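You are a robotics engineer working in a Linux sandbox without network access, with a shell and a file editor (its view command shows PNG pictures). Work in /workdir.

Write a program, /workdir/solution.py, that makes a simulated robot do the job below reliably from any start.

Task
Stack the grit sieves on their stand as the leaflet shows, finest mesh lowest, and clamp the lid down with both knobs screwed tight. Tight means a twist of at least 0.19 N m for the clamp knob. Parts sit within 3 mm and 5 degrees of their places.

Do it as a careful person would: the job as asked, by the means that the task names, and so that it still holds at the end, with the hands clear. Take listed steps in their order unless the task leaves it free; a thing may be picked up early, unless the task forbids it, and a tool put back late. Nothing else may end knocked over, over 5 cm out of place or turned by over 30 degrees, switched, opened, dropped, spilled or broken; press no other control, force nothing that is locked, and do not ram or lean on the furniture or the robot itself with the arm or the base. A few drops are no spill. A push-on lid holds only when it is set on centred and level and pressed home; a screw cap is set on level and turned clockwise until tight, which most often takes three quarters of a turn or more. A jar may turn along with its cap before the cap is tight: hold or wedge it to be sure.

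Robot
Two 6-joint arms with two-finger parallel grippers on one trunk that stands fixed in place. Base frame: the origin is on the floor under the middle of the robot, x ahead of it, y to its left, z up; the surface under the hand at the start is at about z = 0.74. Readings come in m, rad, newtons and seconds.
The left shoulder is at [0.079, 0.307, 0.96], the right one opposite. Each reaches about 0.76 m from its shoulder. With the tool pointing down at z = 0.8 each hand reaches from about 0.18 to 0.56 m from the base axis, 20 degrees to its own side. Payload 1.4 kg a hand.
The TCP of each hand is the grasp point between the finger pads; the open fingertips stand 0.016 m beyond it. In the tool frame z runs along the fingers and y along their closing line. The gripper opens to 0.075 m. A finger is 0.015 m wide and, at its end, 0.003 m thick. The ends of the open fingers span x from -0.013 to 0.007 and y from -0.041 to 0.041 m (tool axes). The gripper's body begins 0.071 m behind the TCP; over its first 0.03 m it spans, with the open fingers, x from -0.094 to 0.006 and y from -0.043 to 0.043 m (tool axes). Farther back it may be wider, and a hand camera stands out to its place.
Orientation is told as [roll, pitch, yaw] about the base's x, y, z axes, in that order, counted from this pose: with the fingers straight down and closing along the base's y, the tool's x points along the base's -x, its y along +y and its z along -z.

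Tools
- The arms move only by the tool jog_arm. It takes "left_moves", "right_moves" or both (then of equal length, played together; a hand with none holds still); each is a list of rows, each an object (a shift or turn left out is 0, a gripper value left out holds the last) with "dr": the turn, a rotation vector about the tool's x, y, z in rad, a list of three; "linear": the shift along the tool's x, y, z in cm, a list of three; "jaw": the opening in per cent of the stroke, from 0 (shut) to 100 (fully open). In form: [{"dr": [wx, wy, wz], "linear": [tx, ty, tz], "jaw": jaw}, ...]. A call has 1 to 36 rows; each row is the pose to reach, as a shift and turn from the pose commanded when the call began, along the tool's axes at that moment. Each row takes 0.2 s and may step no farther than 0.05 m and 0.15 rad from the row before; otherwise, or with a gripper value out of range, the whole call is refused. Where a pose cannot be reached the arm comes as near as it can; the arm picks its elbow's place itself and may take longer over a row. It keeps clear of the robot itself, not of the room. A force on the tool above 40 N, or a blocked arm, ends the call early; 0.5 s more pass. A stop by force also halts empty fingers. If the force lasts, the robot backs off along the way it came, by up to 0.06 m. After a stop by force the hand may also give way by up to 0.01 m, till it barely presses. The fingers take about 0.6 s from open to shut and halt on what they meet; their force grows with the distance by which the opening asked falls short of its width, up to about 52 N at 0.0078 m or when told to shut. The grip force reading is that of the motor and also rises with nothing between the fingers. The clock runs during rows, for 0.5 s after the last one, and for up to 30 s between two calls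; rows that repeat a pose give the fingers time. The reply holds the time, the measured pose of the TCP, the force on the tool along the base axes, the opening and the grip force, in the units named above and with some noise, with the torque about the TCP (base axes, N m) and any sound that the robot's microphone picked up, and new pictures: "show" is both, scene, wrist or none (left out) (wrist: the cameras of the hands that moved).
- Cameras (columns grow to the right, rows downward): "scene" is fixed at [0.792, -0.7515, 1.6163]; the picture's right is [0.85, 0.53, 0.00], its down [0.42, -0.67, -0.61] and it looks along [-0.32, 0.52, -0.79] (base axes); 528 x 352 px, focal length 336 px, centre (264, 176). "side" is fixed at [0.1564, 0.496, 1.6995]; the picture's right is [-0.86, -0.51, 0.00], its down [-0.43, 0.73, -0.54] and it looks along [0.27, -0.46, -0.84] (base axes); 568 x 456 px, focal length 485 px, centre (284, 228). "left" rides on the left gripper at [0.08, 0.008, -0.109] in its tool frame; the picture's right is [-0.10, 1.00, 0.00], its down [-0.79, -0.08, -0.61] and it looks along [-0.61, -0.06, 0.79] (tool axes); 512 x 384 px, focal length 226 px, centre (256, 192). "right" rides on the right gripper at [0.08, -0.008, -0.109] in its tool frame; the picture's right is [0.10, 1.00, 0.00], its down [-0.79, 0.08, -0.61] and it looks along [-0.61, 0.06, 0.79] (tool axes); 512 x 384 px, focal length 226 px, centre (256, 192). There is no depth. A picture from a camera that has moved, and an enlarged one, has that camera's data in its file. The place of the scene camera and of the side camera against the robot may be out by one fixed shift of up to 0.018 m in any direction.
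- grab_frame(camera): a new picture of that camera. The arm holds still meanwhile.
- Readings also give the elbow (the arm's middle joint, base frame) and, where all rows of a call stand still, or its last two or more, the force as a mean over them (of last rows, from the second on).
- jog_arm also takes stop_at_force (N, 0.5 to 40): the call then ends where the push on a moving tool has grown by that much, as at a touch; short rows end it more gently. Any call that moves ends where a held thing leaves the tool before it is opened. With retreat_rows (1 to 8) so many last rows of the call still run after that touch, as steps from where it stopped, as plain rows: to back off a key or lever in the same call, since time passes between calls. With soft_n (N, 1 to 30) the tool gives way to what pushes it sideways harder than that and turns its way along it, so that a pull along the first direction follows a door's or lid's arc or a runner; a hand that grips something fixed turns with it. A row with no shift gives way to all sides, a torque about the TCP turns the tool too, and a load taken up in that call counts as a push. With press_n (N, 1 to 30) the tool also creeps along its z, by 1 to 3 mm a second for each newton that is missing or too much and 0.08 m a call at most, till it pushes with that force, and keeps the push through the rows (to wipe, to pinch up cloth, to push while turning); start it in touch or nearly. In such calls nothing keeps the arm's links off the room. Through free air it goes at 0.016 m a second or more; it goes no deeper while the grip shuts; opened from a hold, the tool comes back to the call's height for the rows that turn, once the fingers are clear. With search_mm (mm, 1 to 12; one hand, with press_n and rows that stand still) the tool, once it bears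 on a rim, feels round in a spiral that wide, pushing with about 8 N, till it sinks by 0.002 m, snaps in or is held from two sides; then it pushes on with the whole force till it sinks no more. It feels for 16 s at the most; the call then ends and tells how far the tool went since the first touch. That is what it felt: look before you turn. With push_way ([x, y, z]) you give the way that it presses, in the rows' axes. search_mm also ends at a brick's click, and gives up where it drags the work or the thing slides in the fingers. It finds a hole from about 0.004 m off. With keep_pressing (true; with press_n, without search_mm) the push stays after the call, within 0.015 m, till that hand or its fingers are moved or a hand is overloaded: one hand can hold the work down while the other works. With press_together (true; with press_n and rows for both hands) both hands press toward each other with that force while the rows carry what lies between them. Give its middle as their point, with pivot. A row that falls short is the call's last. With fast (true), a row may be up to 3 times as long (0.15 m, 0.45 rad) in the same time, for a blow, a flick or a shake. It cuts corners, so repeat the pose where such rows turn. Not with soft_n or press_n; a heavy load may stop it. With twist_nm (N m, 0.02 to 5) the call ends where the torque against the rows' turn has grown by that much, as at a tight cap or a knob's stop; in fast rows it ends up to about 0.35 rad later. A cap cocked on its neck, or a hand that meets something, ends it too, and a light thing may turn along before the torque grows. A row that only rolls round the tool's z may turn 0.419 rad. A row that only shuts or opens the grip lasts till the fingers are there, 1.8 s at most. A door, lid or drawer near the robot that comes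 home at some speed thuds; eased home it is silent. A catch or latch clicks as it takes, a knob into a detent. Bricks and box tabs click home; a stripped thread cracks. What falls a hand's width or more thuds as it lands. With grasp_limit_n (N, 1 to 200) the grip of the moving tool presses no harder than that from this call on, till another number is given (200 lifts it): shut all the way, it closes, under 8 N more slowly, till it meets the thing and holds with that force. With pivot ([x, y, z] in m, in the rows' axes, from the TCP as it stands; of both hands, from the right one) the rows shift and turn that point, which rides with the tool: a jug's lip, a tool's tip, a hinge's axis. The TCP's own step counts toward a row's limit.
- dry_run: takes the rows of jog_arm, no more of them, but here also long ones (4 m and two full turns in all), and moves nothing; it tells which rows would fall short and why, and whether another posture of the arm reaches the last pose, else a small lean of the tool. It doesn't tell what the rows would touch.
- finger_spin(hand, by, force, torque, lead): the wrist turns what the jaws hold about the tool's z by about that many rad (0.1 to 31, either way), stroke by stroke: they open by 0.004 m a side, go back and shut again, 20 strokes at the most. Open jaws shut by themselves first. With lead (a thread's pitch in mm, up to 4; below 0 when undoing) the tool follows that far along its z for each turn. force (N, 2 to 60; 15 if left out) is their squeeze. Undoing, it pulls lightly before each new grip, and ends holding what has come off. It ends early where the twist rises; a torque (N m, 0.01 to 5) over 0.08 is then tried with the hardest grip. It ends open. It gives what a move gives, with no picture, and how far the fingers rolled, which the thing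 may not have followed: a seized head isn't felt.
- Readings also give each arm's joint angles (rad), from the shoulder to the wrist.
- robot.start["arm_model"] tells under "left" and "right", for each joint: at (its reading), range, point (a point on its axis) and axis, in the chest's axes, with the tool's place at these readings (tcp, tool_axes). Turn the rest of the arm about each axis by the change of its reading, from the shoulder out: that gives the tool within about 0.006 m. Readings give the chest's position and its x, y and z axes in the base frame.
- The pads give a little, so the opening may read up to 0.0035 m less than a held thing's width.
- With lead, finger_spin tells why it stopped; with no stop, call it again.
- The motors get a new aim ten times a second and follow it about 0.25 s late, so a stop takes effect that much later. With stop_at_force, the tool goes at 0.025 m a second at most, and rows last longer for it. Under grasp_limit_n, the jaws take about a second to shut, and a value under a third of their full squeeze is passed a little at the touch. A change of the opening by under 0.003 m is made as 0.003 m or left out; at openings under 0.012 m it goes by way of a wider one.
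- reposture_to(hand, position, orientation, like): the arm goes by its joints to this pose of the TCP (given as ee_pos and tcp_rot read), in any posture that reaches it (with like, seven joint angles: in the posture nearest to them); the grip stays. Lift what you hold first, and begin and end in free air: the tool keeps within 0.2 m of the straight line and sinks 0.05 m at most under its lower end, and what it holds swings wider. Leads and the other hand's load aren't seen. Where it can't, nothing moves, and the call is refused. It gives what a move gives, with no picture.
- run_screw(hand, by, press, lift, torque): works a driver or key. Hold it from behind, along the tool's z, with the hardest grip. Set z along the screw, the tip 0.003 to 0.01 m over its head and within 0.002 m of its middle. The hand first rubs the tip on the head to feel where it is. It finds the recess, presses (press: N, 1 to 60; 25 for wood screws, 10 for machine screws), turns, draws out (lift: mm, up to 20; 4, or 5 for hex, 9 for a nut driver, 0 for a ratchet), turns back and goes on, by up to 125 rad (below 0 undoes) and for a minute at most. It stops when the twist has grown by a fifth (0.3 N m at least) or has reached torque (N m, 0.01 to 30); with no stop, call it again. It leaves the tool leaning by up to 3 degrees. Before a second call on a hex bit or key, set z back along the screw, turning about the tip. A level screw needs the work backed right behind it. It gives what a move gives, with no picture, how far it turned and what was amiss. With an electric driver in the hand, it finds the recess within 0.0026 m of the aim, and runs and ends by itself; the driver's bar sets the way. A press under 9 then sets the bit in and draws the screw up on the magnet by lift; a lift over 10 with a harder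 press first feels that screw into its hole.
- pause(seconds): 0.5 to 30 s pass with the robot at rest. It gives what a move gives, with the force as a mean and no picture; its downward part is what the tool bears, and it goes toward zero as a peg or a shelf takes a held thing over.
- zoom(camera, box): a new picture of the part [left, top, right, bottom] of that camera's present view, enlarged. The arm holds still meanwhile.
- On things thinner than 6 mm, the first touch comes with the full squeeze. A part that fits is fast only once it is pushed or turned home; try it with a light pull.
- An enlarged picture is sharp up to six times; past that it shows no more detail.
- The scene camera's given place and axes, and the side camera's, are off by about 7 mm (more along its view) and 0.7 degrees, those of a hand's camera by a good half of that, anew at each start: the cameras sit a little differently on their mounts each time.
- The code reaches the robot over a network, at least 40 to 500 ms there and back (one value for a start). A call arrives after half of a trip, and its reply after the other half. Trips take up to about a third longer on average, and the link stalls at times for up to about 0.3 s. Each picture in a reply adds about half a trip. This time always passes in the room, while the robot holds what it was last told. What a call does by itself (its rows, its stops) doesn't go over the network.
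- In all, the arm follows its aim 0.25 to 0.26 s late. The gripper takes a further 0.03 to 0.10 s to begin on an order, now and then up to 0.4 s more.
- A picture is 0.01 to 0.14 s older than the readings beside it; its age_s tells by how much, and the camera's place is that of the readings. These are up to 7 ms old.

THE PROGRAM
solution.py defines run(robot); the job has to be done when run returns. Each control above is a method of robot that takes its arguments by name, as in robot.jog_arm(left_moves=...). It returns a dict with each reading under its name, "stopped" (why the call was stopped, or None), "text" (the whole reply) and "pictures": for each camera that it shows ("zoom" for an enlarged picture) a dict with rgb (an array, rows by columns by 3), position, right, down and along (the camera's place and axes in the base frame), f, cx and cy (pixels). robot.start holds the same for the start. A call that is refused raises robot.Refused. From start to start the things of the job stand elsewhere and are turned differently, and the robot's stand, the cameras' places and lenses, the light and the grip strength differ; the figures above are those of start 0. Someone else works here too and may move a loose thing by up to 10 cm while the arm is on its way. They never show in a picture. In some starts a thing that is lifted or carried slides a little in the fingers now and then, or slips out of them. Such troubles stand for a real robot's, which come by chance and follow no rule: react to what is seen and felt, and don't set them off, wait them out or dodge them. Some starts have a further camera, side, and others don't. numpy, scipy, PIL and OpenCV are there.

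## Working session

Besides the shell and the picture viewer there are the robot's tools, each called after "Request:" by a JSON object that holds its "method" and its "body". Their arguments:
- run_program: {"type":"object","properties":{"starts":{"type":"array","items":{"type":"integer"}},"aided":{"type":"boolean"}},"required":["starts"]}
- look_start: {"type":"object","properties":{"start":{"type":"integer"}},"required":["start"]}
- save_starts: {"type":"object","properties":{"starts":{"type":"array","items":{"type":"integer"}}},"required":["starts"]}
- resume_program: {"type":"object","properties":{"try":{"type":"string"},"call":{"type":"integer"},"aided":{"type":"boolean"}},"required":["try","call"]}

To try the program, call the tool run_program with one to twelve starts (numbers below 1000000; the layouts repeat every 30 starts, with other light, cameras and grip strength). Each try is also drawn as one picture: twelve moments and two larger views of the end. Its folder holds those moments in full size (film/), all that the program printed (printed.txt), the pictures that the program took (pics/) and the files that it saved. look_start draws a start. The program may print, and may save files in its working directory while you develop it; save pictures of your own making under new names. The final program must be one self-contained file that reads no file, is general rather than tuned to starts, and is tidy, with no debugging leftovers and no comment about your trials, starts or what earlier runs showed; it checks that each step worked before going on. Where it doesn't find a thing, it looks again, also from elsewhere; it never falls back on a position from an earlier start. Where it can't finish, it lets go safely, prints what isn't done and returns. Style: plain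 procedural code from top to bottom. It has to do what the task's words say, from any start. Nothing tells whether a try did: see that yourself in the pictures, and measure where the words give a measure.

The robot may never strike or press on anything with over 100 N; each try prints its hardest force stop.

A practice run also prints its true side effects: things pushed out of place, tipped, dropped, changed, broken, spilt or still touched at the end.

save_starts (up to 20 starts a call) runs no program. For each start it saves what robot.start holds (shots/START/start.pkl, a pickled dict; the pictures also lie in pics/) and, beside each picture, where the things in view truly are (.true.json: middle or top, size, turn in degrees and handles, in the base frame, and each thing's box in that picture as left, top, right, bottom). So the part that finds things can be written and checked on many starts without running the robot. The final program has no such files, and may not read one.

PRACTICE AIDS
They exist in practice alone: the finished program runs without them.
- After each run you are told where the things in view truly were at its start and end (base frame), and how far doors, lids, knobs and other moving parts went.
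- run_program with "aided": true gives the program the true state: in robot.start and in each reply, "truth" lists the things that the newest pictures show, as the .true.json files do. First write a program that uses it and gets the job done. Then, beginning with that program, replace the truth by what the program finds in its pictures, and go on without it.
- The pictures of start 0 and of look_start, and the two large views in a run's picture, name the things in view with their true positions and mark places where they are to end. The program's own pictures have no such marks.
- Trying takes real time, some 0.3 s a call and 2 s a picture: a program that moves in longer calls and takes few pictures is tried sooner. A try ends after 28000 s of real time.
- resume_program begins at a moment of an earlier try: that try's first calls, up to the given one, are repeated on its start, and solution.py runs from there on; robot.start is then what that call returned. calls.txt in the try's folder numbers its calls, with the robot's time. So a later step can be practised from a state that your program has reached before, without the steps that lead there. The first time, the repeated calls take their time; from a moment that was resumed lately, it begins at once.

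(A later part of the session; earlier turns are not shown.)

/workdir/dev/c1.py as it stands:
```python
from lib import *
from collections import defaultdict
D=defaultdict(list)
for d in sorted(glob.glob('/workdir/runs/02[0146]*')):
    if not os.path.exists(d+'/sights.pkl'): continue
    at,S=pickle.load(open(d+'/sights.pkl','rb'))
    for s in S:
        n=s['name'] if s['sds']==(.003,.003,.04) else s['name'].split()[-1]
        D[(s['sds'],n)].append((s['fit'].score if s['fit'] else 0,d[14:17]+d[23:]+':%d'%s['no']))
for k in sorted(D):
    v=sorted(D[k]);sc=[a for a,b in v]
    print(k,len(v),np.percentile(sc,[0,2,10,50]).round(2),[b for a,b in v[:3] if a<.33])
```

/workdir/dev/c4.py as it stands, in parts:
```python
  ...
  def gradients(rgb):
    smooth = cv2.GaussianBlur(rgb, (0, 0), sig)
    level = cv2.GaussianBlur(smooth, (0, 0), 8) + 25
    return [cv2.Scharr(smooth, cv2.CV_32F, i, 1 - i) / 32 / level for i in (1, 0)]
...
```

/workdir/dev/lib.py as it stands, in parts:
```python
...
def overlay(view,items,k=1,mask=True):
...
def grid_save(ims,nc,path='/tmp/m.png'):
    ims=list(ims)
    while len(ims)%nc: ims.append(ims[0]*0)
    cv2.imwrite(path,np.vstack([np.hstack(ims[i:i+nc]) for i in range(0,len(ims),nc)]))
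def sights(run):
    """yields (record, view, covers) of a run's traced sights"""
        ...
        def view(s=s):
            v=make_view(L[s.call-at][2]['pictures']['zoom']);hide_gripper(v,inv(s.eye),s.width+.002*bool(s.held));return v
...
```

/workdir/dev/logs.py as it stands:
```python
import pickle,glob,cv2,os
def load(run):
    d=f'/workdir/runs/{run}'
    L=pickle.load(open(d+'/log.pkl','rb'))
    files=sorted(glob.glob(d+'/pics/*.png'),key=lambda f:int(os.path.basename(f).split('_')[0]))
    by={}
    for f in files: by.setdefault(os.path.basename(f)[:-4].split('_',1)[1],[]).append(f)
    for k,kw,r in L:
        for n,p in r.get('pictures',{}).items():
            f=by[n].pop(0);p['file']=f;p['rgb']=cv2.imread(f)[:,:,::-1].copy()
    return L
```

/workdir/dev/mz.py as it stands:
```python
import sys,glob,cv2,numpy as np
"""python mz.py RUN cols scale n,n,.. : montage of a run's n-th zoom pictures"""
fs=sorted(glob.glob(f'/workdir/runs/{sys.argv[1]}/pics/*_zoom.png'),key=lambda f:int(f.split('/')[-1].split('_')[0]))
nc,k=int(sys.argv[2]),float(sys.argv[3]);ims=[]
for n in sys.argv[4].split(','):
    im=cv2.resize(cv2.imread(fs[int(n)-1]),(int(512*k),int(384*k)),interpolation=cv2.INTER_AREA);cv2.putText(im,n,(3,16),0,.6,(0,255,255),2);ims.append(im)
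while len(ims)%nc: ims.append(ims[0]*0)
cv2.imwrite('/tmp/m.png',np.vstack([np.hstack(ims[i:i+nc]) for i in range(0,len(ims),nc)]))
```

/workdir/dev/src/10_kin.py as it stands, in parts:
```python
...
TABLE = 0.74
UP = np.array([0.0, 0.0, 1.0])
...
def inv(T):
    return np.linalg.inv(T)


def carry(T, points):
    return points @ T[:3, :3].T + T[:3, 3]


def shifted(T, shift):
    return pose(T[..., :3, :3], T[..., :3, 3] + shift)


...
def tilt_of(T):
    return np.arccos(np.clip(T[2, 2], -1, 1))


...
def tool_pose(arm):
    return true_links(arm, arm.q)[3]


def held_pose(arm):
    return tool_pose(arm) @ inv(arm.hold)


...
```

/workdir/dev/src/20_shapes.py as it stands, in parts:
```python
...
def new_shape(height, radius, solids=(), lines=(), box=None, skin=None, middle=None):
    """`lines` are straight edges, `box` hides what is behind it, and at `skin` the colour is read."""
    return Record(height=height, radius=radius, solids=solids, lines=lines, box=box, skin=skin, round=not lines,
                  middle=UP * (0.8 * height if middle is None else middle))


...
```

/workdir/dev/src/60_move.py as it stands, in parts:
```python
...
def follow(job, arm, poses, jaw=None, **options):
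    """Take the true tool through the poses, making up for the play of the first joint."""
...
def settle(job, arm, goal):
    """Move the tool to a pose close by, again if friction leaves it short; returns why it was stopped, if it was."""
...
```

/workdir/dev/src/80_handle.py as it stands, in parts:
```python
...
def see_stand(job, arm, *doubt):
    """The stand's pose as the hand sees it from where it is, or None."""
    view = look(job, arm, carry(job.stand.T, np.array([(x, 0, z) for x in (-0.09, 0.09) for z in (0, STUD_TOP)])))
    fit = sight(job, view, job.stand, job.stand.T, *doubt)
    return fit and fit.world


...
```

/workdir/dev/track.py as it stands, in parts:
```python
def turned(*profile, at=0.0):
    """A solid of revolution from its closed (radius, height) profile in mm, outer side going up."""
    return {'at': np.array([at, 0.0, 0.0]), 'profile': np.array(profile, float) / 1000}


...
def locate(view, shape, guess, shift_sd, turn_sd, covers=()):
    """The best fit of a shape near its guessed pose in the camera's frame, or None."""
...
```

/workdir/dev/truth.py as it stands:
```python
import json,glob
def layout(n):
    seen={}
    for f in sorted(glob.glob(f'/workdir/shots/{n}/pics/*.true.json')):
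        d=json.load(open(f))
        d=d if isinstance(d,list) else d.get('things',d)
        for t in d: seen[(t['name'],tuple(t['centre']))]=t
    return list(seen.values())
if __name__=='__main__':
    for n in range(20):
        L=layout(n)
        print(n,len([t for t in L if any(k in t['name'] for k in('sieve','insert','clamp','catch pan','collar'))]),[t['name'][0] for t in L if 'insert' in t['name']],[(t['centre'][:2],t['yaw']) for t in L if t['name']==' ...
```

View /tmp/m.png

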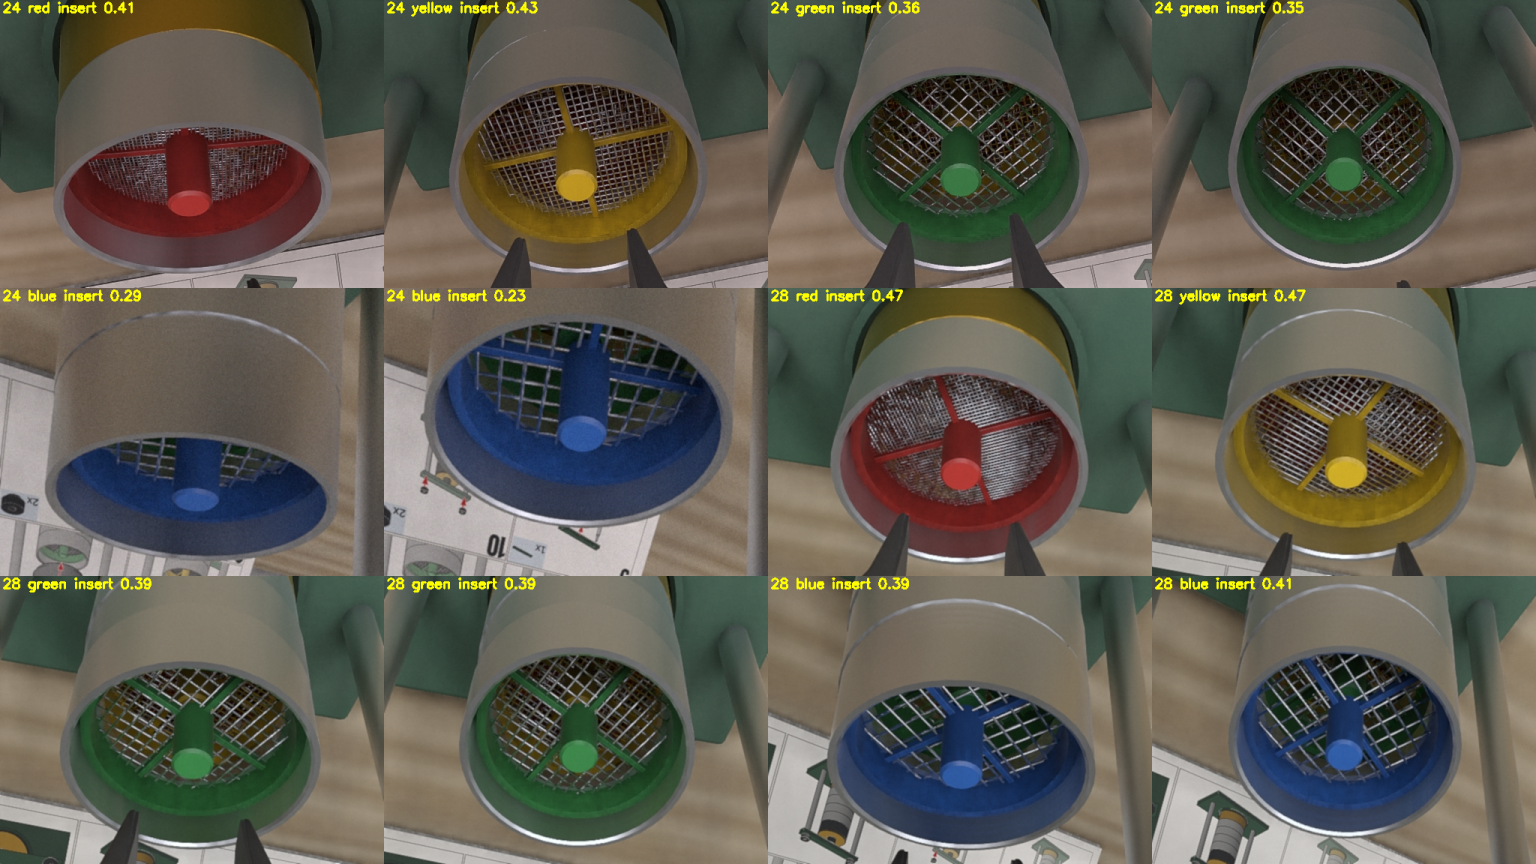

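```bash
cd /workdir/dev; cat src/50_plan.py
```

```text
# ---------------------------------------------------------------- keeping clear of things

FINGER_BALLS = np.array([(x, 0.8 * r, z, r) for z, r, xs in (
    (0.012, 0.004, (-0.007, 0.001)), (0.002, 0.005, (-0.014, -0.007, 0.0)), (-0.011, 0.006, (-0.023, -0.012, -0.001)),
    (-0.027, 0.009, (-0.034, -0.019, -0.004)), (-0.046, 0.013, (-0.048, -0.028, -0.008))) for x in xs])
HAND_BALLS = np.array([(x, y, -0.07, 0.018) for x in (-0.08, -0.056, -0.032, -0.008) for y in (-0.03, 0, 0.03)]
                      + [(-0.044, 0, z, 0.034) for z in (-0.1, -0.125, -0.15, -0.172)] + [(-0.078, 0, -0.095, 0.022)]
                      + [(x, 0, -0.113, 0.011) for x in (0, 0.02, 0.04, 0.06)] + [(0.082, 0, -0.111, 0.022)])
LINK_BALLS = (np.array([(0, 0, z, 0.05) for z in (0.18, 0.26)]),
              np.array([(-0.06, 0, z, 0.042) for z in (0.03, 0.08, 0.125, 0.165, 0.205, 0.245)]),
              np.array([(-0.06, 0, 0.074, 0.038), (-0.05, 0, 0.035, 0.038)]))
POLAR_SCALE = np.array([0.4, 1, 1, 0.15, 0.15, 0.15])


def block(x, y, top, radius, half=(0, 0), yaw=0.0, bottom=0.0):
    """An upright obstacle with a rounded-rectangle footprint."""
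    return x, y, yaw, half[0], half[1], radius, (top + bottom) / 2, (top - bottom) / 2


def blocks_of(name, T):
    (x, y, z), yaw, shape = T[:3, 3], yaw_of(T), shape_of(name)
    if name == 'stand':
        return [block(x, y, z + BASE, 0, (0.1, 0.06), yaw), block(x, y, z + 0.023, 0.048)] + [
            block(*carry(T, np.array([s, 0, top])), radius) for s in (-POST, POST)
            for top, radius in ((SHOULDER, 0.0075), (STUD_TOP, 0.004))]
    if name == 'leaflet':
        return [block(x, y, z + shape.height * k / 6, 0.008, (0.016 * (7 - k), 0.21), yaw) for k in range(1, 7)]
    if name == 'bar':
        return [block(x, y, z + shape.height, 0, (0.095, 0.012), yaw, z)]
    return [block(x, y, z + shape.height, shape.radius, bottom=z)]


def blocks_around(job, thing):
    return [b for other in job.things if other is not thing and not other.lost for b in blocks_of(other.name, other.T)]


def is_under(b, T):
    """Whether the block is what a part at T stands on or in."""
    return b[6] - b[7] < T[2, 3] - 0.001 and gap(np.array([[*T[:2, 3], b[6]]]), 0, [b]) == 0


def fixed_blocks(job, arm):
    """The robot's plate, the arm's own foot, the other arm where it rests, and what lies beside the work area."""
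    return [block(0.03, 0, 0.9, 0.008, (0.12, 0.44), bottom=0.83), block(0.06, -0.3 * arm.side, 0.99, 0.05),
            block(0.11, 0.35 * arm.side, 1.3, 0.08, (0.07, 0), arm.side * np.pi / 4, 0.9)] + job.sides


def hull_points(name):
    shape = shape_of(name)
    if name == 'bar':
        return np.array([(x, y, z) for x in np.linspace(-0.095, 0.095, 11) for y in (-0.012, 0.012) for z in (0, 0.012)])
    return np.vstack([circle(shape.radius, 0, 16), circle(shape.radius / 2, 0, 6), circle(shape.radius, shape.height, 16)])


def body(arm, q, opening, load=np.zeros((0, 3))):
    """Centres and radii of balls that cover the fingers, the load, the hand and the arm, in that order."""
    finger = FINGER_BALLS + [0, opening / 2, 0, 0]
    tool = np.vstack([finger, finger * [1, -1, 1, 1], np.c_[load, np.full(len(load), 0.001)], HAND_BALLS])
    frames = true_links(arm, q)
    sets = list(zip(frames[3:] + frames[:3], (tool,) + LINK_BALLS))
    centres = [balls[:, :3] @ np.swapaxes(T[..., :3, :3], -1, -2) + T[..., None, :3, 3] for T, balls in sets]
    return np.concatenate(centres, -2), np.concatenate([balls[:, 3] for _, balls in sets])


def gap(centres, radii, blocks):
    """The least distance between a set of balls and the blocks."""
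    x, y, z = np.ascontiguousarray(np.moveaxis(centres, -1, 0), np.float32)
    least = np.ones_like(x)
    for bx, by, yaw, hx, hy, radius, bz, hz in np.array(blocks, np.float32):
        u, v = x - bx, y - by
        if hx or hy:
            c, s = np.cos(yaw), np.sin(yaw)
            u, v = np.maximum(abs(c * u + s * v) - hx, 0), np.maximum(abs(c * v - s * u) - hy, 0)
        side, up = np.maximum(np.sqrt(u * u + v * v) - radius, 0), np.maximum(abs(z - bz) - hz, 0)
        least = np.minimum(least, side * side + up * up)
    return (np.sqrt(least) - radii).min(-1)


def polar(arm, T):
    """A tool pose as bearing, radius and height from the arm's foot, heading against the bearing, roll and pitch."""
    x, y, z = T[:3, 3] - mount(arm.side)[:3, 3]
    bearing = np.arctan2(y, x)
    heading, roll, pitch = Rotation.from_matrix(rot(2, -bearing) @ T[:3, :3] @ DOWN).as_euler('ZXY')
    return np.array([bearing, np.hypot(x, y), z, heading, roll, -pitch])


def from_polar(arm, u):
    bearing, radius, z, heading, roll, pitch = np.moveaxis(u, -1, 0)
    return pose(rot(2, bearing + heading) @ rot(0, roll) @ rot(1, -pitch) @ DOWN,
                mount(arm.side)[:3, 3] + np.stack([radius * np.cos(bearing), radius * np.sin(bearing), z], -1))


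def between(a, b):
    count = int(np.linalg.norm((b - a) * POLAR_SCALE) / 0.006) + 2
    return a + np.outer(np.arange(1, count + 1) / count, b - a)


def route(start, goal, room, wanted, keep_level):
    """Polar waypoints from start to goal with `room` of `wanted` or more, less near a tight end; None if none is found."""
    ends = np.minimum(room(np.array([start, goal])), wanted) - 0.002

    def free_share(a, b):
        u = between(a, b)
        need = [end + 0.15 * np.maximum(np.linalg.norm((u - tip) * POLAR_SCALE, axis=1) - 0.02, 0)
                for end, tip in zip(ends, (start, goal))]
        bad = np.flatnonzero(room(u) < np.minimum(np.minimum(*need), wanted))
        return bad[0] / len(u) if len(bad) else 1.0

    def grow(tree, target):
        near = int(np.argmin(np.linalg.norm((np.array([u for u, _ in tree]) - target) * POLAR_SCALE, axis=1)))
        share = free_share(tree[near][0], target)
        if share > 0:
            tree.append((tree[near][0] + share * (target - tree[near][0]), near))
        return share

    def branch(tree):
        at, path = len(tree) - 1, []
        while at is not None:
            u, at = tree[at]
            path.append(u)
        return path

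    if free_share(start, goal) == 1:
        return [start, goal]
    rng = np.random.default_rng(0)
    trees = [(start, None)], [(goal, None)]
    for turn in range(1500):
        mine, other = trees[turn % 2], trees[1 - turn % 2]
        seed = mine[rng.integers(len(mine))][0] if rng.random() < 0.6 else start + rng.random() * (goal - start)
        spread = rng.choice([0.02, 0.05, 0.1]) / POLAR_SCALE * [1, 1, 1, 1, 0, 0 if keep_level and turn < 700 else 0.5]
        if grow(mine, seed + rng.normal(size=6) * spread) > 0 and grow(other, mine[-1][0]) == 1:
            path = branch(trees[0])[::-1] + branch(trees[1])[1:]
            for _ in range(80):
                i, j = np.sort(rng.integers(len(path) - 1, size=2))
                a, b = (path[k] + rng.random() * (path[k + 1] - path[k]) for k in (i, j))
                if i < j and free_share(a, b) == 1:
                    path = path[:i + 1] + [a, b] + path[j + 1:]
            return path
    return None


def free_way(job, arm, goal):
    """Tool poses, one for each row, that lead to the goal well above the loose parts and around all else; or None."""
    blocks = fixed_blocks(job, arm) + [block(0.5, 0, TABLE + 0.045, 2)] + [
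        b for thing in job.things if thing is not arm.part and not thing.lost and (thing.seated or not on_table(thing.T))
        for b in blocks_of(thing.name, thing.T)]
    load = carry(inv(arm.hold), hull_points(arm.part.name)) if arm.part else np.zeros((0, 3))

    def room(u):
        q = motor_angles(arm, from_polar(arm, u))
        return np.minimum(gap(*body(arm, q, arm.width, load), blocks), 0.25 * joint_room(q))

    for wanted in (0.025, 0.012):
        path = route(polar(arm, tool_pose(arm)), polar(arm, goal), room, wanted, arm.part is not None)
        if path:
            u = np.vstack([path[0]] + [between(a, b) for a, b in zip(path, path[1:])])
            steps = np.diff(u, axis=0)
            rows = np.maximum(np.linalg.norm(steps * POLAR_SCALE, axis=1) / np.clip(room(u[1:]), 0.008, 0.03),
                              abs(np.diff(motor_angles(arm, from_polar(arm, u)), axis=0)).max(1) / 0.15)
            rows = np.r_[0, np.cumsum(np.maximum(rows, np.hypot(abs(steps[:, 0] + steps[:, 3]), abs(steps[:, 4:]).sum(1)) / 0.12))]
            at = np.linspace(0, rows[-1], int(rows[-1]) + 2)[1:]
            return from_polar(arm, np.stack([np.interp(at, rows, column) for column in u.T], -1))
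    return None


# ---------------------------------------------------------------- choosing a grip

def new_grip(tip, opening, width, sink, slack, offsets=((0, 0, 0),)):
    """How a part is held and seated.

    `tip` is the fingertips' height over its foot, `width` the opening when shut on it, `sink` how deep it goes into its
    seat, `slack` how well it has to be lined up for that, and `offsets` are the places to hold it.
    """
    return Record(tip=tip, opening=opening, width=width, sink=sink, slack=slack, offsets=np.array(offsets))


PAD = np.array([-0.003, 0, 0.009])
HEADINGS, SKEWS = np.radians(np.arange(0, 360, 7.5)), range(-30, 31, 6)
WALL = (0, -0.0406, 0), (0, 0.0406, 0)
GRIPS = {'pan': new_grip(0.021, 0.022, 0.003, 0.007, 0.0008, WALL),
         'frame': new_grip(0.023, 0.022, 0.003, SPIGOT, 0.0007, WALL),
         'collar': new_grip(0.031, 0.022, 0.003, SPIGOT, 0.0007, WALL),
         'insert': new_grip(0.012, 0.03, 0.014, 0.028, 0.0005),
         'lid': new_grip(0.016, 0.04, 0.026, SPIGOT, 0.0007),
         'knob': new_grip(0.004, 0.04, 0.0256, 0.0055, 0.0004),
         'point': new_grip(0.003, 0.0, 0.0, 0.0, 0.0),
         'bar': new_grip(0.003, 0.048, 0.024, 0.025, 0.0004, [(x / 1000, 0, 0) for x in (-85, -60, -40, -20, 0, 20, 40, 60, 85)])}


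def grip_of(name):
    return GRIPS[name.split()[-1]]


def holds_for(name):
    """The tool's pose in the part's frame for each way to grip it."""
    pitch = np.radians(np.arange(0, 86, 5))[:, None]
    R = tool_rotation(0, pitch)
    pad = grip_of(name).offsets + UP * (grip_of(name).tip + 0.007 * np.cos(pitch) + 0.008 * np.sin(pitch))[..., None]
    return pose(R, pad - R @ PAD).reshape(-1, 4, 4)


def rise_at(name, T):
    """How far above T the hand comes and goes."""
    return max(grip_of(name).sink + 0.015, 0.026, TABLE + 0.07 - T[2, 3])


def rate(job, arm, thing, T, holds, skews=(0,)):
    """How easily the arm holds the thing at T, for each hold and each heading, and the tool's poses.

    With `skews` the fingers may come down askew on the bar, which turns into line as they shut.
    """
    name = thing.name
    turns = HEADINGS if shape_of(name).round else np.array([0, np.pi])
    square = (T @ upright(0, 0, 0, turns))[:, None] @ holds[:, None, None]
    R = rot(2, np.radians(skews)) @ square[..., :3, :3]
    tools = pose(R, square[..., :3, 3] + (square[..., :3, :3] - R) @ PAD)
    q = motor_angles(arm, np.array([tools, shifted(tools, T[:3, 2] * rise_at(name, T))]))
    room = joint_room(q).min(0)
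    ease, near = np.full(room.shape, -np.inf), room > 0.03
    if near.any():
        table = block(0.5, 0, TABLE, 2)
        others, hosts = fixed_blocks(job, arm), [table] + blocks_of(name, T)
        for b in blocks_around(job, thing):
            (hosts if is_under(b, T) else others).append(b)
        centres, radii = body(arm, q[:, near], grip_of(name).opening)
        hand = 2 * len(FINGER_BALLS)
        clear = np.minimum(gap(centres, radii, others).min(0), gap(centres[0, :, hand:], radii[hand:], hosts))
        clear[gap(centres[0, :, :hand], radii[:hand], [table]) < -0.001] = 0
        if len(skews) > 1:
            turned_to = (tools @ inv(holds)[:, None, None])[near]
            swept = hull_points(name) @ np.swapaxes(turned_to[:, :3, :3], 1, 2) + turned_to[:, None, :3, 3]
            clear[(gap(swept, 0.002, others) < 0) & (np.broadcast_to(skews, near.shape)[near] != 0)] = 0
        ease[near] = np.where(clear > 0.003, np.minimum(np.minimum(room[near] / 0.25, clear / 0.02), 1), -np.inf)
    dislike = 0.2 * np.arccos(-holds[:, 2, 2]) + 3 * abs(holds[:, 0, 3] + 0.015) * (name == 'bar')
    ease -= dislike[:, None, None] + 0.008 * np.abs(skews) + 0.05 * abs(q[0, ..., 5])
    return ease.reshape(len(holds), -1), tools.reshape(len(holds), -1, 4, 4)


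def rests(job, thing):
    """Free places where the thing can be put down for a new grip."""
    yaws = [0] if shape_of(thing.name).round else np.radians(np.arange(0, 180, 15))
    blocks = blocks_around(job, thing)
    places = [upright(x, y, TABLE, yaw) for x in np.arange(0.28, 0.57, 0.04) for y in np.arange(-0.4, 0.41, 0.05)
              if cv2.pointPolygonTest(job.area, (float(x), float(y)), True) > -0.005 for yaw in yaws]
    places = [T for T in places if gap(carry(T, hull_points(thing.name)), 0, blocks) > 0.014]
    for lid in job.things:
        if lid.name == 'lid' and thing.name == 'bar':
            places += [upright(*lid.T[:2, 3], lid.T[2, 3] + SHAPES['lid'].height, yaw_of(job.stand.T) + yaw) for yaw in yaws[2:-1]]
    return places


def next_move(job, thing, goal, failed):
    """The arm, its hold, the tool's pose at the pick and the place to go to, which is the goal or a rest on the way; or None.

    Holds like those of the `failed` moves are the less liked.
    """
    holds = holds_for(thing.name)

    def best_headings(T, skews=(0,)):
        ease, tools = (np.concatenate(part) for part in zip(*[rate(job, arm, thing, T, holds, skews) for arm in job.arms]))
        return ease.max(1), tools[np.arange(len(ease)), ease.argmax(1)]

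    here, tools = best_headings(thing.T, SKEWS if thing.name == 'bar' and on_table(thing.T) else (0,))
    for move in failed:
        unlike = np.linalg.norm((holds - move.hold)[:, :3] * [4, 0, 0, 30], axis=(1, 2))
        here -= 0.2 * np.concatenate([np.exp(-unlike ** 2) * (arm is move.arm) for arm in job.arms])
    places = [goal]
    if np.minimum(here, best_headings(goal)[0]).max() < 0.25:
        places += rests(job, thing)
    ease = np.array([best_headings(T)[0] for T in places])
    onward, totals = np.where(np.arange(len(places)) == 0, 1.0, -np.inf), []
    for stops in range(3):
        eases = np.broadcast_arrays(here, ease, onward[:, None])
        totals.append(np.min(eases, 0) + 0.1 * np.sum(eases, 0) - 0.4 * stops)
        onward = np.minimum(ease, np.minimum(ease, onward[:, None]).max(0)).max(1)
    if np.max(totals) == -np.inf:
        return None
    _, place, way = np.unravel_index(np.argmax(totals), np.shape(totals))
    trace('plan', thing.name, job.arms[way // len(holds)].hand, 'stops', _, 'ease', here[way], ease[place, way], 'pitch', np.degrees(np.arccos(-holds[way % len(holds), 2, 2])), 'off', holds[way % len(holds), :2, 3], 'to', places[place][:3, 3])  #dev
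    return Record(arm=job.arms[way // len(holds)], hold=holds[way % len(holds)], tool=tools[way], place=places[place])


def best_drag(job, bar):
    """The arm and the tool's first and last pose to draw one end of the bar round to where it can be gripped."""
    rest = Record(**{**vars(job), 'things': [thing for thing in job.things if thing is not bar]})
    blocks = blocks_around(job, bar)
    point, holds, drags = Record(name='point'), holds_for('point'), [Record(merit=-np.inf)]
    for end, turn in product((-1, 1), np.radians([-40, -30, -20, -12, 12, 20, 30, 40])):
        after = nudged(bar.T, np.r_[0, 0, 0, turn * UP], carry(bar.T, np.array([-0.09 * end, 0, 0])))
        if gap(carry(after, hull_points('bar')), 0.008, blocks) > 0:
            gain = max(rate(job, arm, bar, after, holds_for('bar'), SKEWS)[0].max() for arm in job.arms)
            first, last = (upright(*carry(T, end * np.array([0.082, -np.sign(turn) * aside, 0]))[:2])
                           for T, aside in ((bar.T, 0.035), (after, 0.022)))
            for arm in job.arms:
                (ease, tools), (last_ease, last_tools) = rate(job, arm, point, first, holds), rate(rest, arm, point, last, holds)
                both = np.minimum(ease.max(1), last_ease.max(1))
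                k = both.argmax()
                drags.append(Record(arm=arm, first=tools[k, ease[k].argmax()], last=last_tools[k, last_ease[k].argmax()],
                                    merit=min(both[k], 0.3) + max(gain, -1)))
                trace('drag', end, np.degrees(turn), arm.hand, both[k], gain, 5 * k, 7.5 * ease[k].argmax(), 7.5 * last_ease[k].argmax())  #dev
    return max(drags, key=lambda way: way.merit)
```

```bash
cd /workdir/dev; export OMP_NUM_THREADS=1; cat > c7.py <<'E'
from lib import *
PEG=new_shape(0.024,0.007,[turned((0,2),(7,2),(7,23),(6,24),(0,24))])
ims=[]
for d in sorted(glob.glob('/workdir/runs/'+sys.argv[1]+'*')):
    run=d.split('/')[-1]
    for s in sights(run):
        if 'insert' in s.name and not s.held and s.T[2,3]>.78:
            v=s.view();G=inv(s.camera)@s.T
            f=locate(v,PEG,G,.003,.002,.01,s.cov)
            wrong=[locate(v,PEG,inv(s.camera)@shifted(s.T,np.array(d)),.003,.002,.01,s.cov) for d in ([.018,0,0],[-.018,0,0],[0,.018,0],[0,-.018,0],[0,0,-.015])]
            print(run,s.name,'%.2f peg %.2f'%(s.fit.score,f.score),np.round(1000*(s.camera@f.T-s.T)[:3,3],1),np.round(1000*(s.fit.world-s.T)[:3,3],1),'tilt %.1f'%np.degrees(tilt_of(s.camera@f.T)),'wrong',[round(w.score,2) for w in wrong if w],'grain %.4f'%v.grain)
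            ims.append(cv2.resize(overlay(v,[(PEG,f.T,(0,255,0),s.cov)],mask=False),None,fx=.75,fy=.75,interpolation=cv2.INTER_AREA))
grid_save(ims[:12],4)
E
python c7.py 029 | sed 's/np.float64//g'
```

```text
029_start24 red insert 0.41 peg 0.56 [-1.  -0.6  1.3] [ 1.9 -1.1  1.3] tilt 0.6 wrong [(0.58), (0.18), (0.21), (0.28), (0.23)] grain 0.0099
029_start24 yellow insert 0.43 peg 0.53 [ 0.4 -0.3  0.2] [-0.2 -0.3  1.6] tilt 0.2 wrong [(0.2), (0.22), (0.3), (0.21), (0.24)] grain 0.0111
029_start24 green insert 0.36 peg 0.46 [-0.1 -0.   1. ] [-0.1 -0.1  2. ] tilt 0.4 wrong [(0.14), (0.21), (0.21), (0.18), (0.16)] grain 0.0111
029_start24 green insert 0.35 peg 0.48 [ 0.4 -0.2 -0.7] [ 0.5 -0.2  0.7] tilt 0.4 wrong [(0.21), (0.3), (0.22), (0.19), (0.41)] grain 0.0114
029_start24 blue insert 0.29 peg 0.56 [-1.9  1.1  0.3] [-1.3  1.   0.4] tilt 0.4 wrong [(0.12), (0.55), (0.13), (0.21), (0.13)] grain 0.0167
029_start24 blue insert 0.23 peg 0.46 [-2.8  1.4  0.8] [-2.7  1.5  1.3] tilt 0.2 wrong [(0.13), (0.15), (0.11), (0.2), (0.13)] grain 0.0180
029_start28 red insert 0.47 peg 0.60 [1.2 0.2 0.2] [ 0.  -0.   2.5] tilt 0.2 wrong [(0.17), (0.25), (0.35), (0.21), (0.27)] grain 0.0100
029_start28 yellow insert 0.47 peg 0.51 [-1.5 -0.1  0.5] [-2.  -0.2  1.8] tilt 0.3 wrong [(0.15), (0.22), (0.28), (0.18), (0.17)] grain 0.0096
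029_start28 green insert 0.39 peg 0.45 [-0.1  0.2  0.5] [-0.4 -0.2  1.6] tilt 0.8 wrong [(0.15), (0.18), (0.19), (0.23), (0.13)] grain 0.0095
029_start28 green insert 0.39 peg 0.46 [-0.6  0.8 -0.1] [ 0.4  0.7 -0.3] tilt 0.4 wrong [(0.17), (0.16), (0.14), (0.2), (0.43)] grain 0.0099
029_start28 blue insert 0.39 peg 0.45 [1.1 0.  0.1] [ 0.3 -0.4  1.5] tilt 0.4 wrong [(0.41), (0.17), (0.17), (0.18), (0.13)] grain 0.0089
029_start28 blue insert 0.41 peg 0.49 [ 0.7  0.7 -0.3] [0.4 0.5 0.5] tilt 0.6 wrong [(0.14), (0.18), (0.19), (0.15), (0.2)] grain 0.0100
```

```bash
cd /workdir/dev; export OMP_NUM_THREADS=1; cat logs.py | head -30; head -c 600 ../runs/028_start28/calls.txt; ls ../runs/028_start28/pics | head -8; cat > c8.py <<'E'
from lib import *
import re
for d in sorted(glob.glob('/workdir/runs/'+sys.argv[1]+'*')):
    fs=sorted(glob.glob(d+'/pics/*_zoom.png'),key=lambda f:int(f.split('/')[-1].split('_')[0]))
    hands=[('left' if 'left' in l else 'right') for l in open(d+'/calls.txt') if 'zoom' in l]
    g={'left':[],'right':[]}
    for f,h in list(zip(fs,hands))[30::3]:
        im=cv2.imread(f)[:,:,::-1].astype(np.float32);gx,gy=gradients(im)
        g[h].append((np.sqrt(np.percentile((gx*gx+gy*gy).sum(2),35)),np.sqrt(np.percentile((gx*gx+gy*gy).sum(2),10)),im.mean()))
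    print(d[-11:],len(fs),len(hands),*['%s %.4f %.4f %3d'%(h,*np.median(g[h],0)) for h in g if g[h]])
E
python c8.py 028
```

```text
import pickle,glob,cv2,os
def load(run):
    d=f'/workdir/runs/{run}'
    L=pickle.load(open(d+'/log.pkl','rb'))
    files=sorted(glob.glob(d+'/pics/*.png'),key=lambda f:int(os.path.basename(f).split('_')[0]))
    by={}
    for f in files: by.setdefault(os.path.basename(f)[:-4].split('_',1)[1],[]).append(f)
    for k,kw,r in L:
        for n,p in r.get('pictures',{}).items():
            f=by[n].pop(0);p['file']=f;p['rgb']=cv2.imread(f)[:,:,::-1].copy()
    return L
1 1.9 s jog_arm
2 4.2 s jog_arm
3 8.8 s jog_arm
4 11.2 s jog_arm
5 11.4 s zoom
6 12.1 s zoom
7 13.5 s zoom
8 17.0 s jog_arm
9 17.2 s zoom
10 19.1 s zoom
11 22.5 s jog_arm
12 22.8 s zoom
13 25.4 s zoom
14 28.4 s jog_arm
15 28.7 s zoom
16 31.1 s zoom
17 35.8 s jog_arm
18 36.1 s zoom
19 37.6 s zoom
20 42.1 s jog_arm
21 42.4 s zoom
22 45.0 s zoom
23 49.4 s jog_arm
24 49.7 s zoom
25 51.3 s zoom
26 54.6 s jog_arm
27 57.0 s jog_arm
28 57.2 s zoom
29 57.8 s zoom
30 58.5 s zoom
31 62.5 s jog_arm
32 62.8 s zoom
33 63.9 s zoom
34 68.4 s jog_arm
35 68.7 s zoom
36 69.9 s zoom
37 74.8 s jog_arm
38 75.1 s zo000_left.json
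000_left.png
000_right.json
000_right.png
000_scene.json
000_scene.png
000_side.json
000_side.png
028_start20 176 176 right 0.0146 0.0074  99
028_start21 164 164 right 0.0099 0.0050 110
028_start22 177 177 right 0.0161 0.0088 110
028_start23 169 169 right 0.0119 0.0062  98
028_start24 167 167 right 0.0114 0.0057  98
028_start25 243 243 right 0.0128 0.0067  99
028_start26 173 173 right 0.0102 0.0053 100
028_start27 171 171 right 0.0103 0.0054 106
028_start28 172 172 right 0.0087 0.0042 104
028_start29 181 181 right 0.0120 0.0064 121
```

```bash
cd /workdir/dev; export OMP_NUM_THREADS=1; cat ../runs/028_start28/pics/$(ls ../runs/028_start28/pics | grep zoom.json | head -1); echo; cat > c9.py <<'E'
from lib import *
import collections
for d in sorted(glob.glob('/workdir/runs/'+sys.argv[1]+'*')):
    run=d.split('/')[-1];g=collections.defaultdict(list);last=None
    for s in sights(run):
        if s.call!=last: v=s.view();last=s.call
        if s.fit: g[s.hand].append((v.grain,s.fit.score))
    print(run,*['%s n %d grain %s score %s'%(h,len(x),np.percentile(np.array(x)[:,0],[10,50,90]),np.percentile(np.array(x)[:,1],[0,10,50]).round(2)) for h,x in g.items()])
E
python c9.py 029; python c1.py 2>&1 | tail -40
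```

```text
{"position": [0.2624, 0.4479, 1.117], "right": [-0.5006, 0.8645, 0.0448], "down": [0.5081, 0.2515, 0.8238], "along": [0.7009, 0.4351, -0.5652], "f": 577.2, "cx": 256.0, "cy": 171.5, "age_s": 0.016}
029_start24 left n 124 grain [0.0083 0.0091 0.0117] score [0.24 0.42 0.52] right n 15 grain [0.0159 0.017  0.0182] score [0.23 0.32 0.44]
029_start28 left n 122 grain [0.0071 0.0085 0.0111] score [0.22 0.5  0.56] right n 121 grain [0.0066 0.0087 0.0106] score [0.02 0.4  0.61]
((0.0002, 0.0002, 0.001), 'stand') 115 [0.   0.39 0.44 0.55] ['026129:244']
((0.001, 0.001, 0.02), 'bar') 231 [0.43 0.55 0.61 0.73] []
((0.001, 0.001, 0.02), 'collar') 139 [0.41 0.42 0.47 0.58] []
((0.001, 0.001, 0.02), 'frame') 647 [0.34 0.39 0.43 0.52] []
((0.001, 0.001, 0.02), 'insert') 670 [0.   0.23 0.51 0.6 ] ['02011:100', '02012:108', '02012:116']
((0.001, 0.001, 0.02), 'knob') 513 [0.37 0.49 0.59 0.75] []
((0.001, 0.001, 0.02), 'lid') 132 [0.52 0.56 0.6  0.67] []
((0.001, 0.001, 0.02), 'pan') 189 [0.46 0.52 0.56 0.64] []
((0.0013, 0.0013, 0.002), 'stand') 213 [0.   0.26 0.35 0.48] ['02015:262', '02018:366', '02018:383']
((0.002, 0.001, 0.003), 'stand') 118 [0.32 0.33 0.36 0.47] ['026127:34', '02133:198', '02134:177']
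((0.002, 0.002, 0.03), 'bar') 231 [0.4  0.5  0.6  0.73] []
((0.002, 0.002, 0.03), 'collar') 139 [0.41 0.42 0.47 0.59] []
((0.002, 0.002, 0.03), 'frame') 647 [0.18 0.39 0.43 0.51] ['026123:23', '026125:23', '0200:22']
((0.002, 0.002, 0.03), 'insert') 670 [0.   0.16 0.5  0.6 ] ['02011:99', '02012:107', '02012:115']
((0.002, 0.002, 0.03), 'knob') 513 [0.37 0.48 0.59 0.75] []
((0.002, 0.002, 0.03), 'lid') 132 [0.52 0.56 0.6  0.67] []
((0.002, 0.002, 0.03), 'pan') 189 [0.46 0.52 0.56 0.64] []
((0.003, 0.003, 0.01), 'collar') 74 [0.52 0.52 0.56 0.66] []
((0.003, 0.003, 0.01), 'frame') 786 [0.3  0.34 0.39 0.5 ] ['026127:100', '026127:103', '02147:65']
((0.003, 0.003, 0.01), 'pan') 102 [0.39 0.42 0.47 0.57] []
((0.003, 0.003, 0.01), 'stand') 225 [0.31 0.34 0.4  0.5 ] ['02015:161', '0207:23', '02011:367']
((0.003, 0.003, 0.02), 'bar') 79 [0.07 0.45 0.63 0.75] ['026138:183']
((0.003, 0.003, 0.02), 'collar') 58 [0.48 0.5  0.56 0.62] []
((0.003, 0.003, 0.02), 'frame') 319 [0.02 0.07 0.45 0.54] ['02016:78', '026126:27', '026126:30']
((0.003, 0.003, 0.02), 'insert') 283 [0.02 0.5  0.6  0.66] ['02147:127', '024120:34', '026135:136']
((0.003, 0.003, 0.02), 'knob') 296 [0.4  0.44 0.49 0.62] []
((0.003, 0.003, 0.02), 'lid') 58 [0.56 0.57 0.61 0.71] []
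((0.003, 0.003, 0.02), 'pan') 84 [0.02 0.04 0.54 0.63] ['0207:1', '0208:1', '026122:1']
((0.003, 0.003, 0.04), 'bar') 52 [0.03 0.04 0.58 0.7 ] ['026138:189', '026138:184', '026122:219']
((0.003, 0.003, 0.04), 'blue insert') 48 [0.27 0.28 0.31 0.4 ] ['026122:171', '0202:130', '026127:144']
((0.003, 0.003, 0.04), 'collar') 29 [0.44 0.45 0.47 0.56] []
((0.003, 0.003, 0.04), 'frame') 142 [0.05 0.11 0.43 0.51] ['026124:101', '026124:104', '026124:103']
((0.003, 0.003, 0.04), 'green insert') 46 [0.28 0.28 0.3  0.36] ['026123:120', '026127:111', '0202:97']
((0.003, 0.003, 0.04), 'knob') 70 [0.14 0.42 0.49 0.59] ['02015:488']
((0.003, 0.003, 0.04), 'lid') 30 [0.62 0.63 0.67 0.75] []
((0.003, 0.003, 0.04), 'pan') 39 [0.47 0.5  0.55 0.63] []
((0.003, 0.003, 0.04), 'red insert') 66 [0.13 0.23 0.33 0.42] ['024131:44', '024131:47', '024131:50']
((0.003, 0.003, 0.04), 'yellow insert') 47 [0.31 0.31 0.33 0.39] ['02011:270', '02143:76', '026124:96']
```

```bash
cd /workdir/dev; cat build.py; cat sub.py; cat x7.py | head -30; ls ../runs/029_start24/job* ../runs/029_start28/job*; python - <<'E'
import pickle,numpy as np
for run in('029_start24','029_start28'):
    L=pickle.load(open(f'/workdir/runs/{run}/log.pkl','rb'));d=[]
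    for a,b in zip(L,L[1:]):
        if a[0]==b[0]=='zoom' and a[1]['camera']==b[1]['camera']:
            p,q=a[2]['pictures']['zoom'],b[2]['pictures']['zoom'];d.append((1000*np.linalg.norm(np.subtract(p['position'],q['position'])),1000*np.linalg.norm(np.subtract(p['along'],q['along']))))
    print(len(d),np.percentile(d,[50,90,100],axis=0).round(2).T)
E
```

```text
import glob,sys,base64,zlib
"""python build.py [final | extra.py | STOP=n | RUN:CALL (resume from that checkpoint) ...]"""
text=''.join(open(f).read() for f in sorted(glob.glob('/workdir/dev/src/*.py')))
if sys.argv[1:]==['final']:
    text=''.join(l for l in text.splitlines(True) if not l.rstrip().endswith('#dev')).replace('not job.things and survey','survey').replace('[len(job.stack):STOP]','')
else:
    text+='\nSTOP=None\n'
    for a in sys.argv[1:]:
        if '=' in a: text+=a+'\n'
        elif ':' in a:
            run,call=a.split(':');f,=glob.glob(f'/workdir/runs/{run}*/job{int(call):04d}.pkl')
            text+=f'RESUME_AT={int(call)}\nRESUME={base64.b64encode(zlib.compress(open(f,"rb").read())).decode()!r}\n'
        else: text+='\n\n'+open(a).read()
    text+=open('/workdir/dev/devlog.py').read()
compile(text,'solution.py','exec')
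open('/workdir/solution.py','w').write(text)
print(text.count('\n'),'lines')
def sub(f,a,b,n=1):
    s=open('/workdir/dev/src/'+f).read();assert s.count(a)>=1,(f,a);open('/workdir/dev/src/'+f,'w').write(s.replace(a,b) if n==0 else s.replace(a,b,n))
def cut(f,a,b,new):
    s=open('/workdir/dev/src/'+f).read();i=s.index(a);j=s.index(b,i+1) if b else len(s);open('/workdir/dev/src/'+f,'w').write(s[:i]+new+s[j:])
def assemble(job):
    if survey(job): return 'survey'
    rng = np.random.default_rng(int(1e5 * job.stand.T[0, 3]))
    parts = [t for t in job.things if not t.seated]
    steps = {}
    for name, x, z in STEPS: steps.setdefault(name, []).append((x, z))
    count = 0
    for thing in [parts[i] for _ in range(2) for i in rng.permutation(len(parts))]:
        if thing.lost or count >= 22: continue
        x, z = steps[thing.name][rng.integers(len(steps[thing.name]))]
        goal = upright(*carry(job.stand.T, np.array([x, 0, 0]))[:2], TABLE + z, yaw_of(job.stand.T))
        move = next_move(job, thing, goal, [])
        if move is None or not take(job, thing, move): continue
        arm = move.arm
        ease, tools = rate(job, arm, thing, move.place, arm.hold[None])
        way = free_way(job, arm, shifted(tools[0, ease.argmax()], UP * rise_at(thing.name, move.place))) if ease.max() > -np.inf else None
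        if way is None:
            put_aside(job, arm); continue
        k = rng.integers(len(way)); count += 1
        q = motor_angles(arm, way[:k + 3]); k0 = max(0, len(q) - 36)
        if k0: jog(job, arm, q[:k0])
        if not arm.part: continue
        rows = [{'dr': logm(s[:3, :3]).tolist(), 'linear': (100 * s[:3, 3]).tolist(), **({'jaw': 100 * (grip_of(thing.name).width + 0.008) / STROKE} if i + k0 >= k else {})}
                for i, s in enumerate(inv(reading_pose(arm, arm.q)) @ reading_pose(arm, q[k0:]))]
        job.robot.jog_arm(**{arm.hand + '_moves': rows})
        r = job.robot.pause(seconds=1.5)
        note_angles(arm, joints(arm.side, inv(mount(arm.side)) @ read_pose(r, arm.hand))); arm.width = r[arm.hand + '_grip_width']
        at = way[k] @ inv(arm.hold)
        move_spot(job, thing, upright(*at[:2, 3])); thing.lost, arm.part = True, None
        first = _CALLS[0]; checkpoint(job)
../runs/029_start24/job0048.pkl
../runs/029_start24/job0070.pkl
../runs/029_start24/job0106.pkl
../runs/029_start24/job0126.pkl
../runs/029_start24/job0159.pkl
../runs/029_start24/job0178.pkl
../runs/029_start24/job0204.pkl
../runs/029_start24/job0224.pkl
../runs/029_start24/job0246.pkl
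../runs/029_start24/job0273.pkl
../runs/029_start24/job0362.pkl
../runs/029_start28/job0048.pkl
../runs/029_start28/job0070.pkl
../runs/029_start28/job0094.pkl
../runs/029_start28/job0119.pkl
../runs/029_start28/job0125.pkl
../runs/029_start28/job0151.pkl
../runs/029_start28/job0172.pkl
../runs/029_start28/job0204.pkl
../runs/029_start28/job0239.pkl
../runs/029_start28/job0271.pkl
../runs/029_start28/job0294.pkl
../runs/029_start28/job0324.pkl
../runs/029_start28/job0350.pkl
../runs/029_start28/job0368.pkl
../runs/029_start28/job0400.pkl
../runs/029_start28/job0422.pkl
../runs/029_start28/job0455.pkl
../runs/029_start28/job0573.pkl
../runs/029_start28/job0710.pkl
56 [[0.   0.   0.58]
 [0.   0.   1.66]]
37 [[0.   0.04 0.1 ]
 [0.   0.1  0.22]]
```

```bash
cd /workdir/runs/028_start28; ls; ls film; cat printed.txt; cd /workdir/dev; python mz.py 028_start28 6 0.5 $(python -c "print(','.join(map(str,range(113,143))))")
```

```text
calls.txt
film
film.png
pics
printed.txt
solution.py
00_0s.png
01_42s.png
02_96s.png
03_155s.png
04_244s.png
05_347s.png
06_537s.png
07_736s.png
08_914s.png
09_1074s.png
10_1322s.png
11_1477s.png
A knob bears a twist of 0.35 N m.
A knob bears a twist of 0.36 N m.
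The sieves are stacked and clamped.
```

View /tmp/m.png

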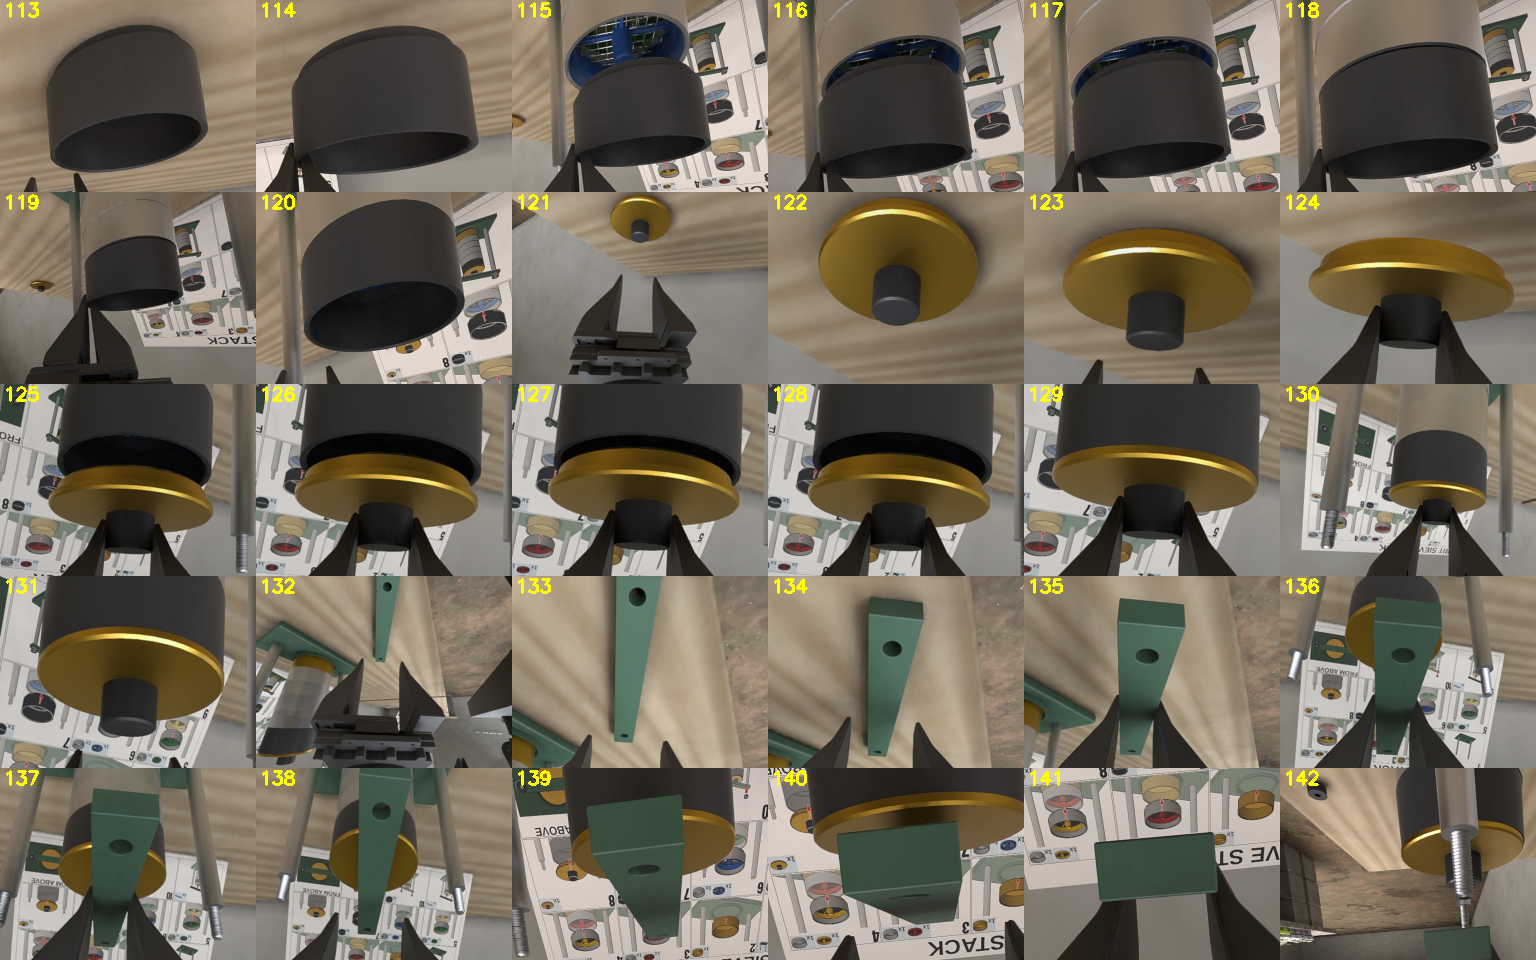

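```bash
cd /workdir/dev; cat > x9.py <<'E'
def stack_truth(job):
    tr = job.robot.grab_frame(camera='scene')['truth']
    st = [np.array(t['centre'][:2]) for t in tr if 'stand' in t['name']][0]
    parts = sorted([t for t in tr if 'stand' not in t['name'] and np.linalg.norm(st - t['centre'][:2]) < 0.01], key=lambda t: t['centre'][2])
    return ' '.join(('[%d,%d]' if 'insert' in t['name'] else '%d,%d') % tuple(np.round(1000 * (t['centre'][:2] - st))) for t in parts)
def lean_of(job, arm):
    stand, T = see_stand(job, arm, 0.002, 0.001, 0.003), held_pose(arm)
    return np.zeros(3) if stand is None else (carry(stand, UP * (T[2, 3] - TABLE)) - T[:3, 3]) * [1, 1, 0]
def centre(job, arm):
    home = shifted(tool_pose(arm), lean_of(job, arm) + UP * 0.0007)
    print('start', stack_truth(job))
    k = 0
    for radii in ((), (2.5, 2.5), (3.5, 3.5, 2, 0), (4, 0)):
        for _ in range(3):
            k += 1; a = 2.1 * k + 0.3
            if not arm.part: return
            settle(job, arm, shifted(home, 0.005 * np.array([np.cos(a), np.sin(a), 0])))
            print('bowed ', stack_truth(job), np.round(arm.force, 1))
            goal = shifted(tool_pose(arm), lean_of(job, arm)); goal[2, 3] = home[2, 3]; goal[:3, :3] = home[:3, :3]
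            if radii:
                n = 32
                r = np.interp(np.arange(n), np.linspace(0, n - 1, len(radii)), radii) / 1000
                follow(job, arm, [shifted(goal, r[i] * np.array([np.cos(a + i * np.pi / 6), np.sin(a + i * np.pi / 6), 0])) for i in range(n)])
            settle(job, arm, goal)
            print('   ', radii, stack_truth(job), 'lean', np.round(1000 * lean_of(job, arm)[:2], 1))
E
python build.py x9.py STOP=11 029_start28:324
```

```text
1775 lines
```

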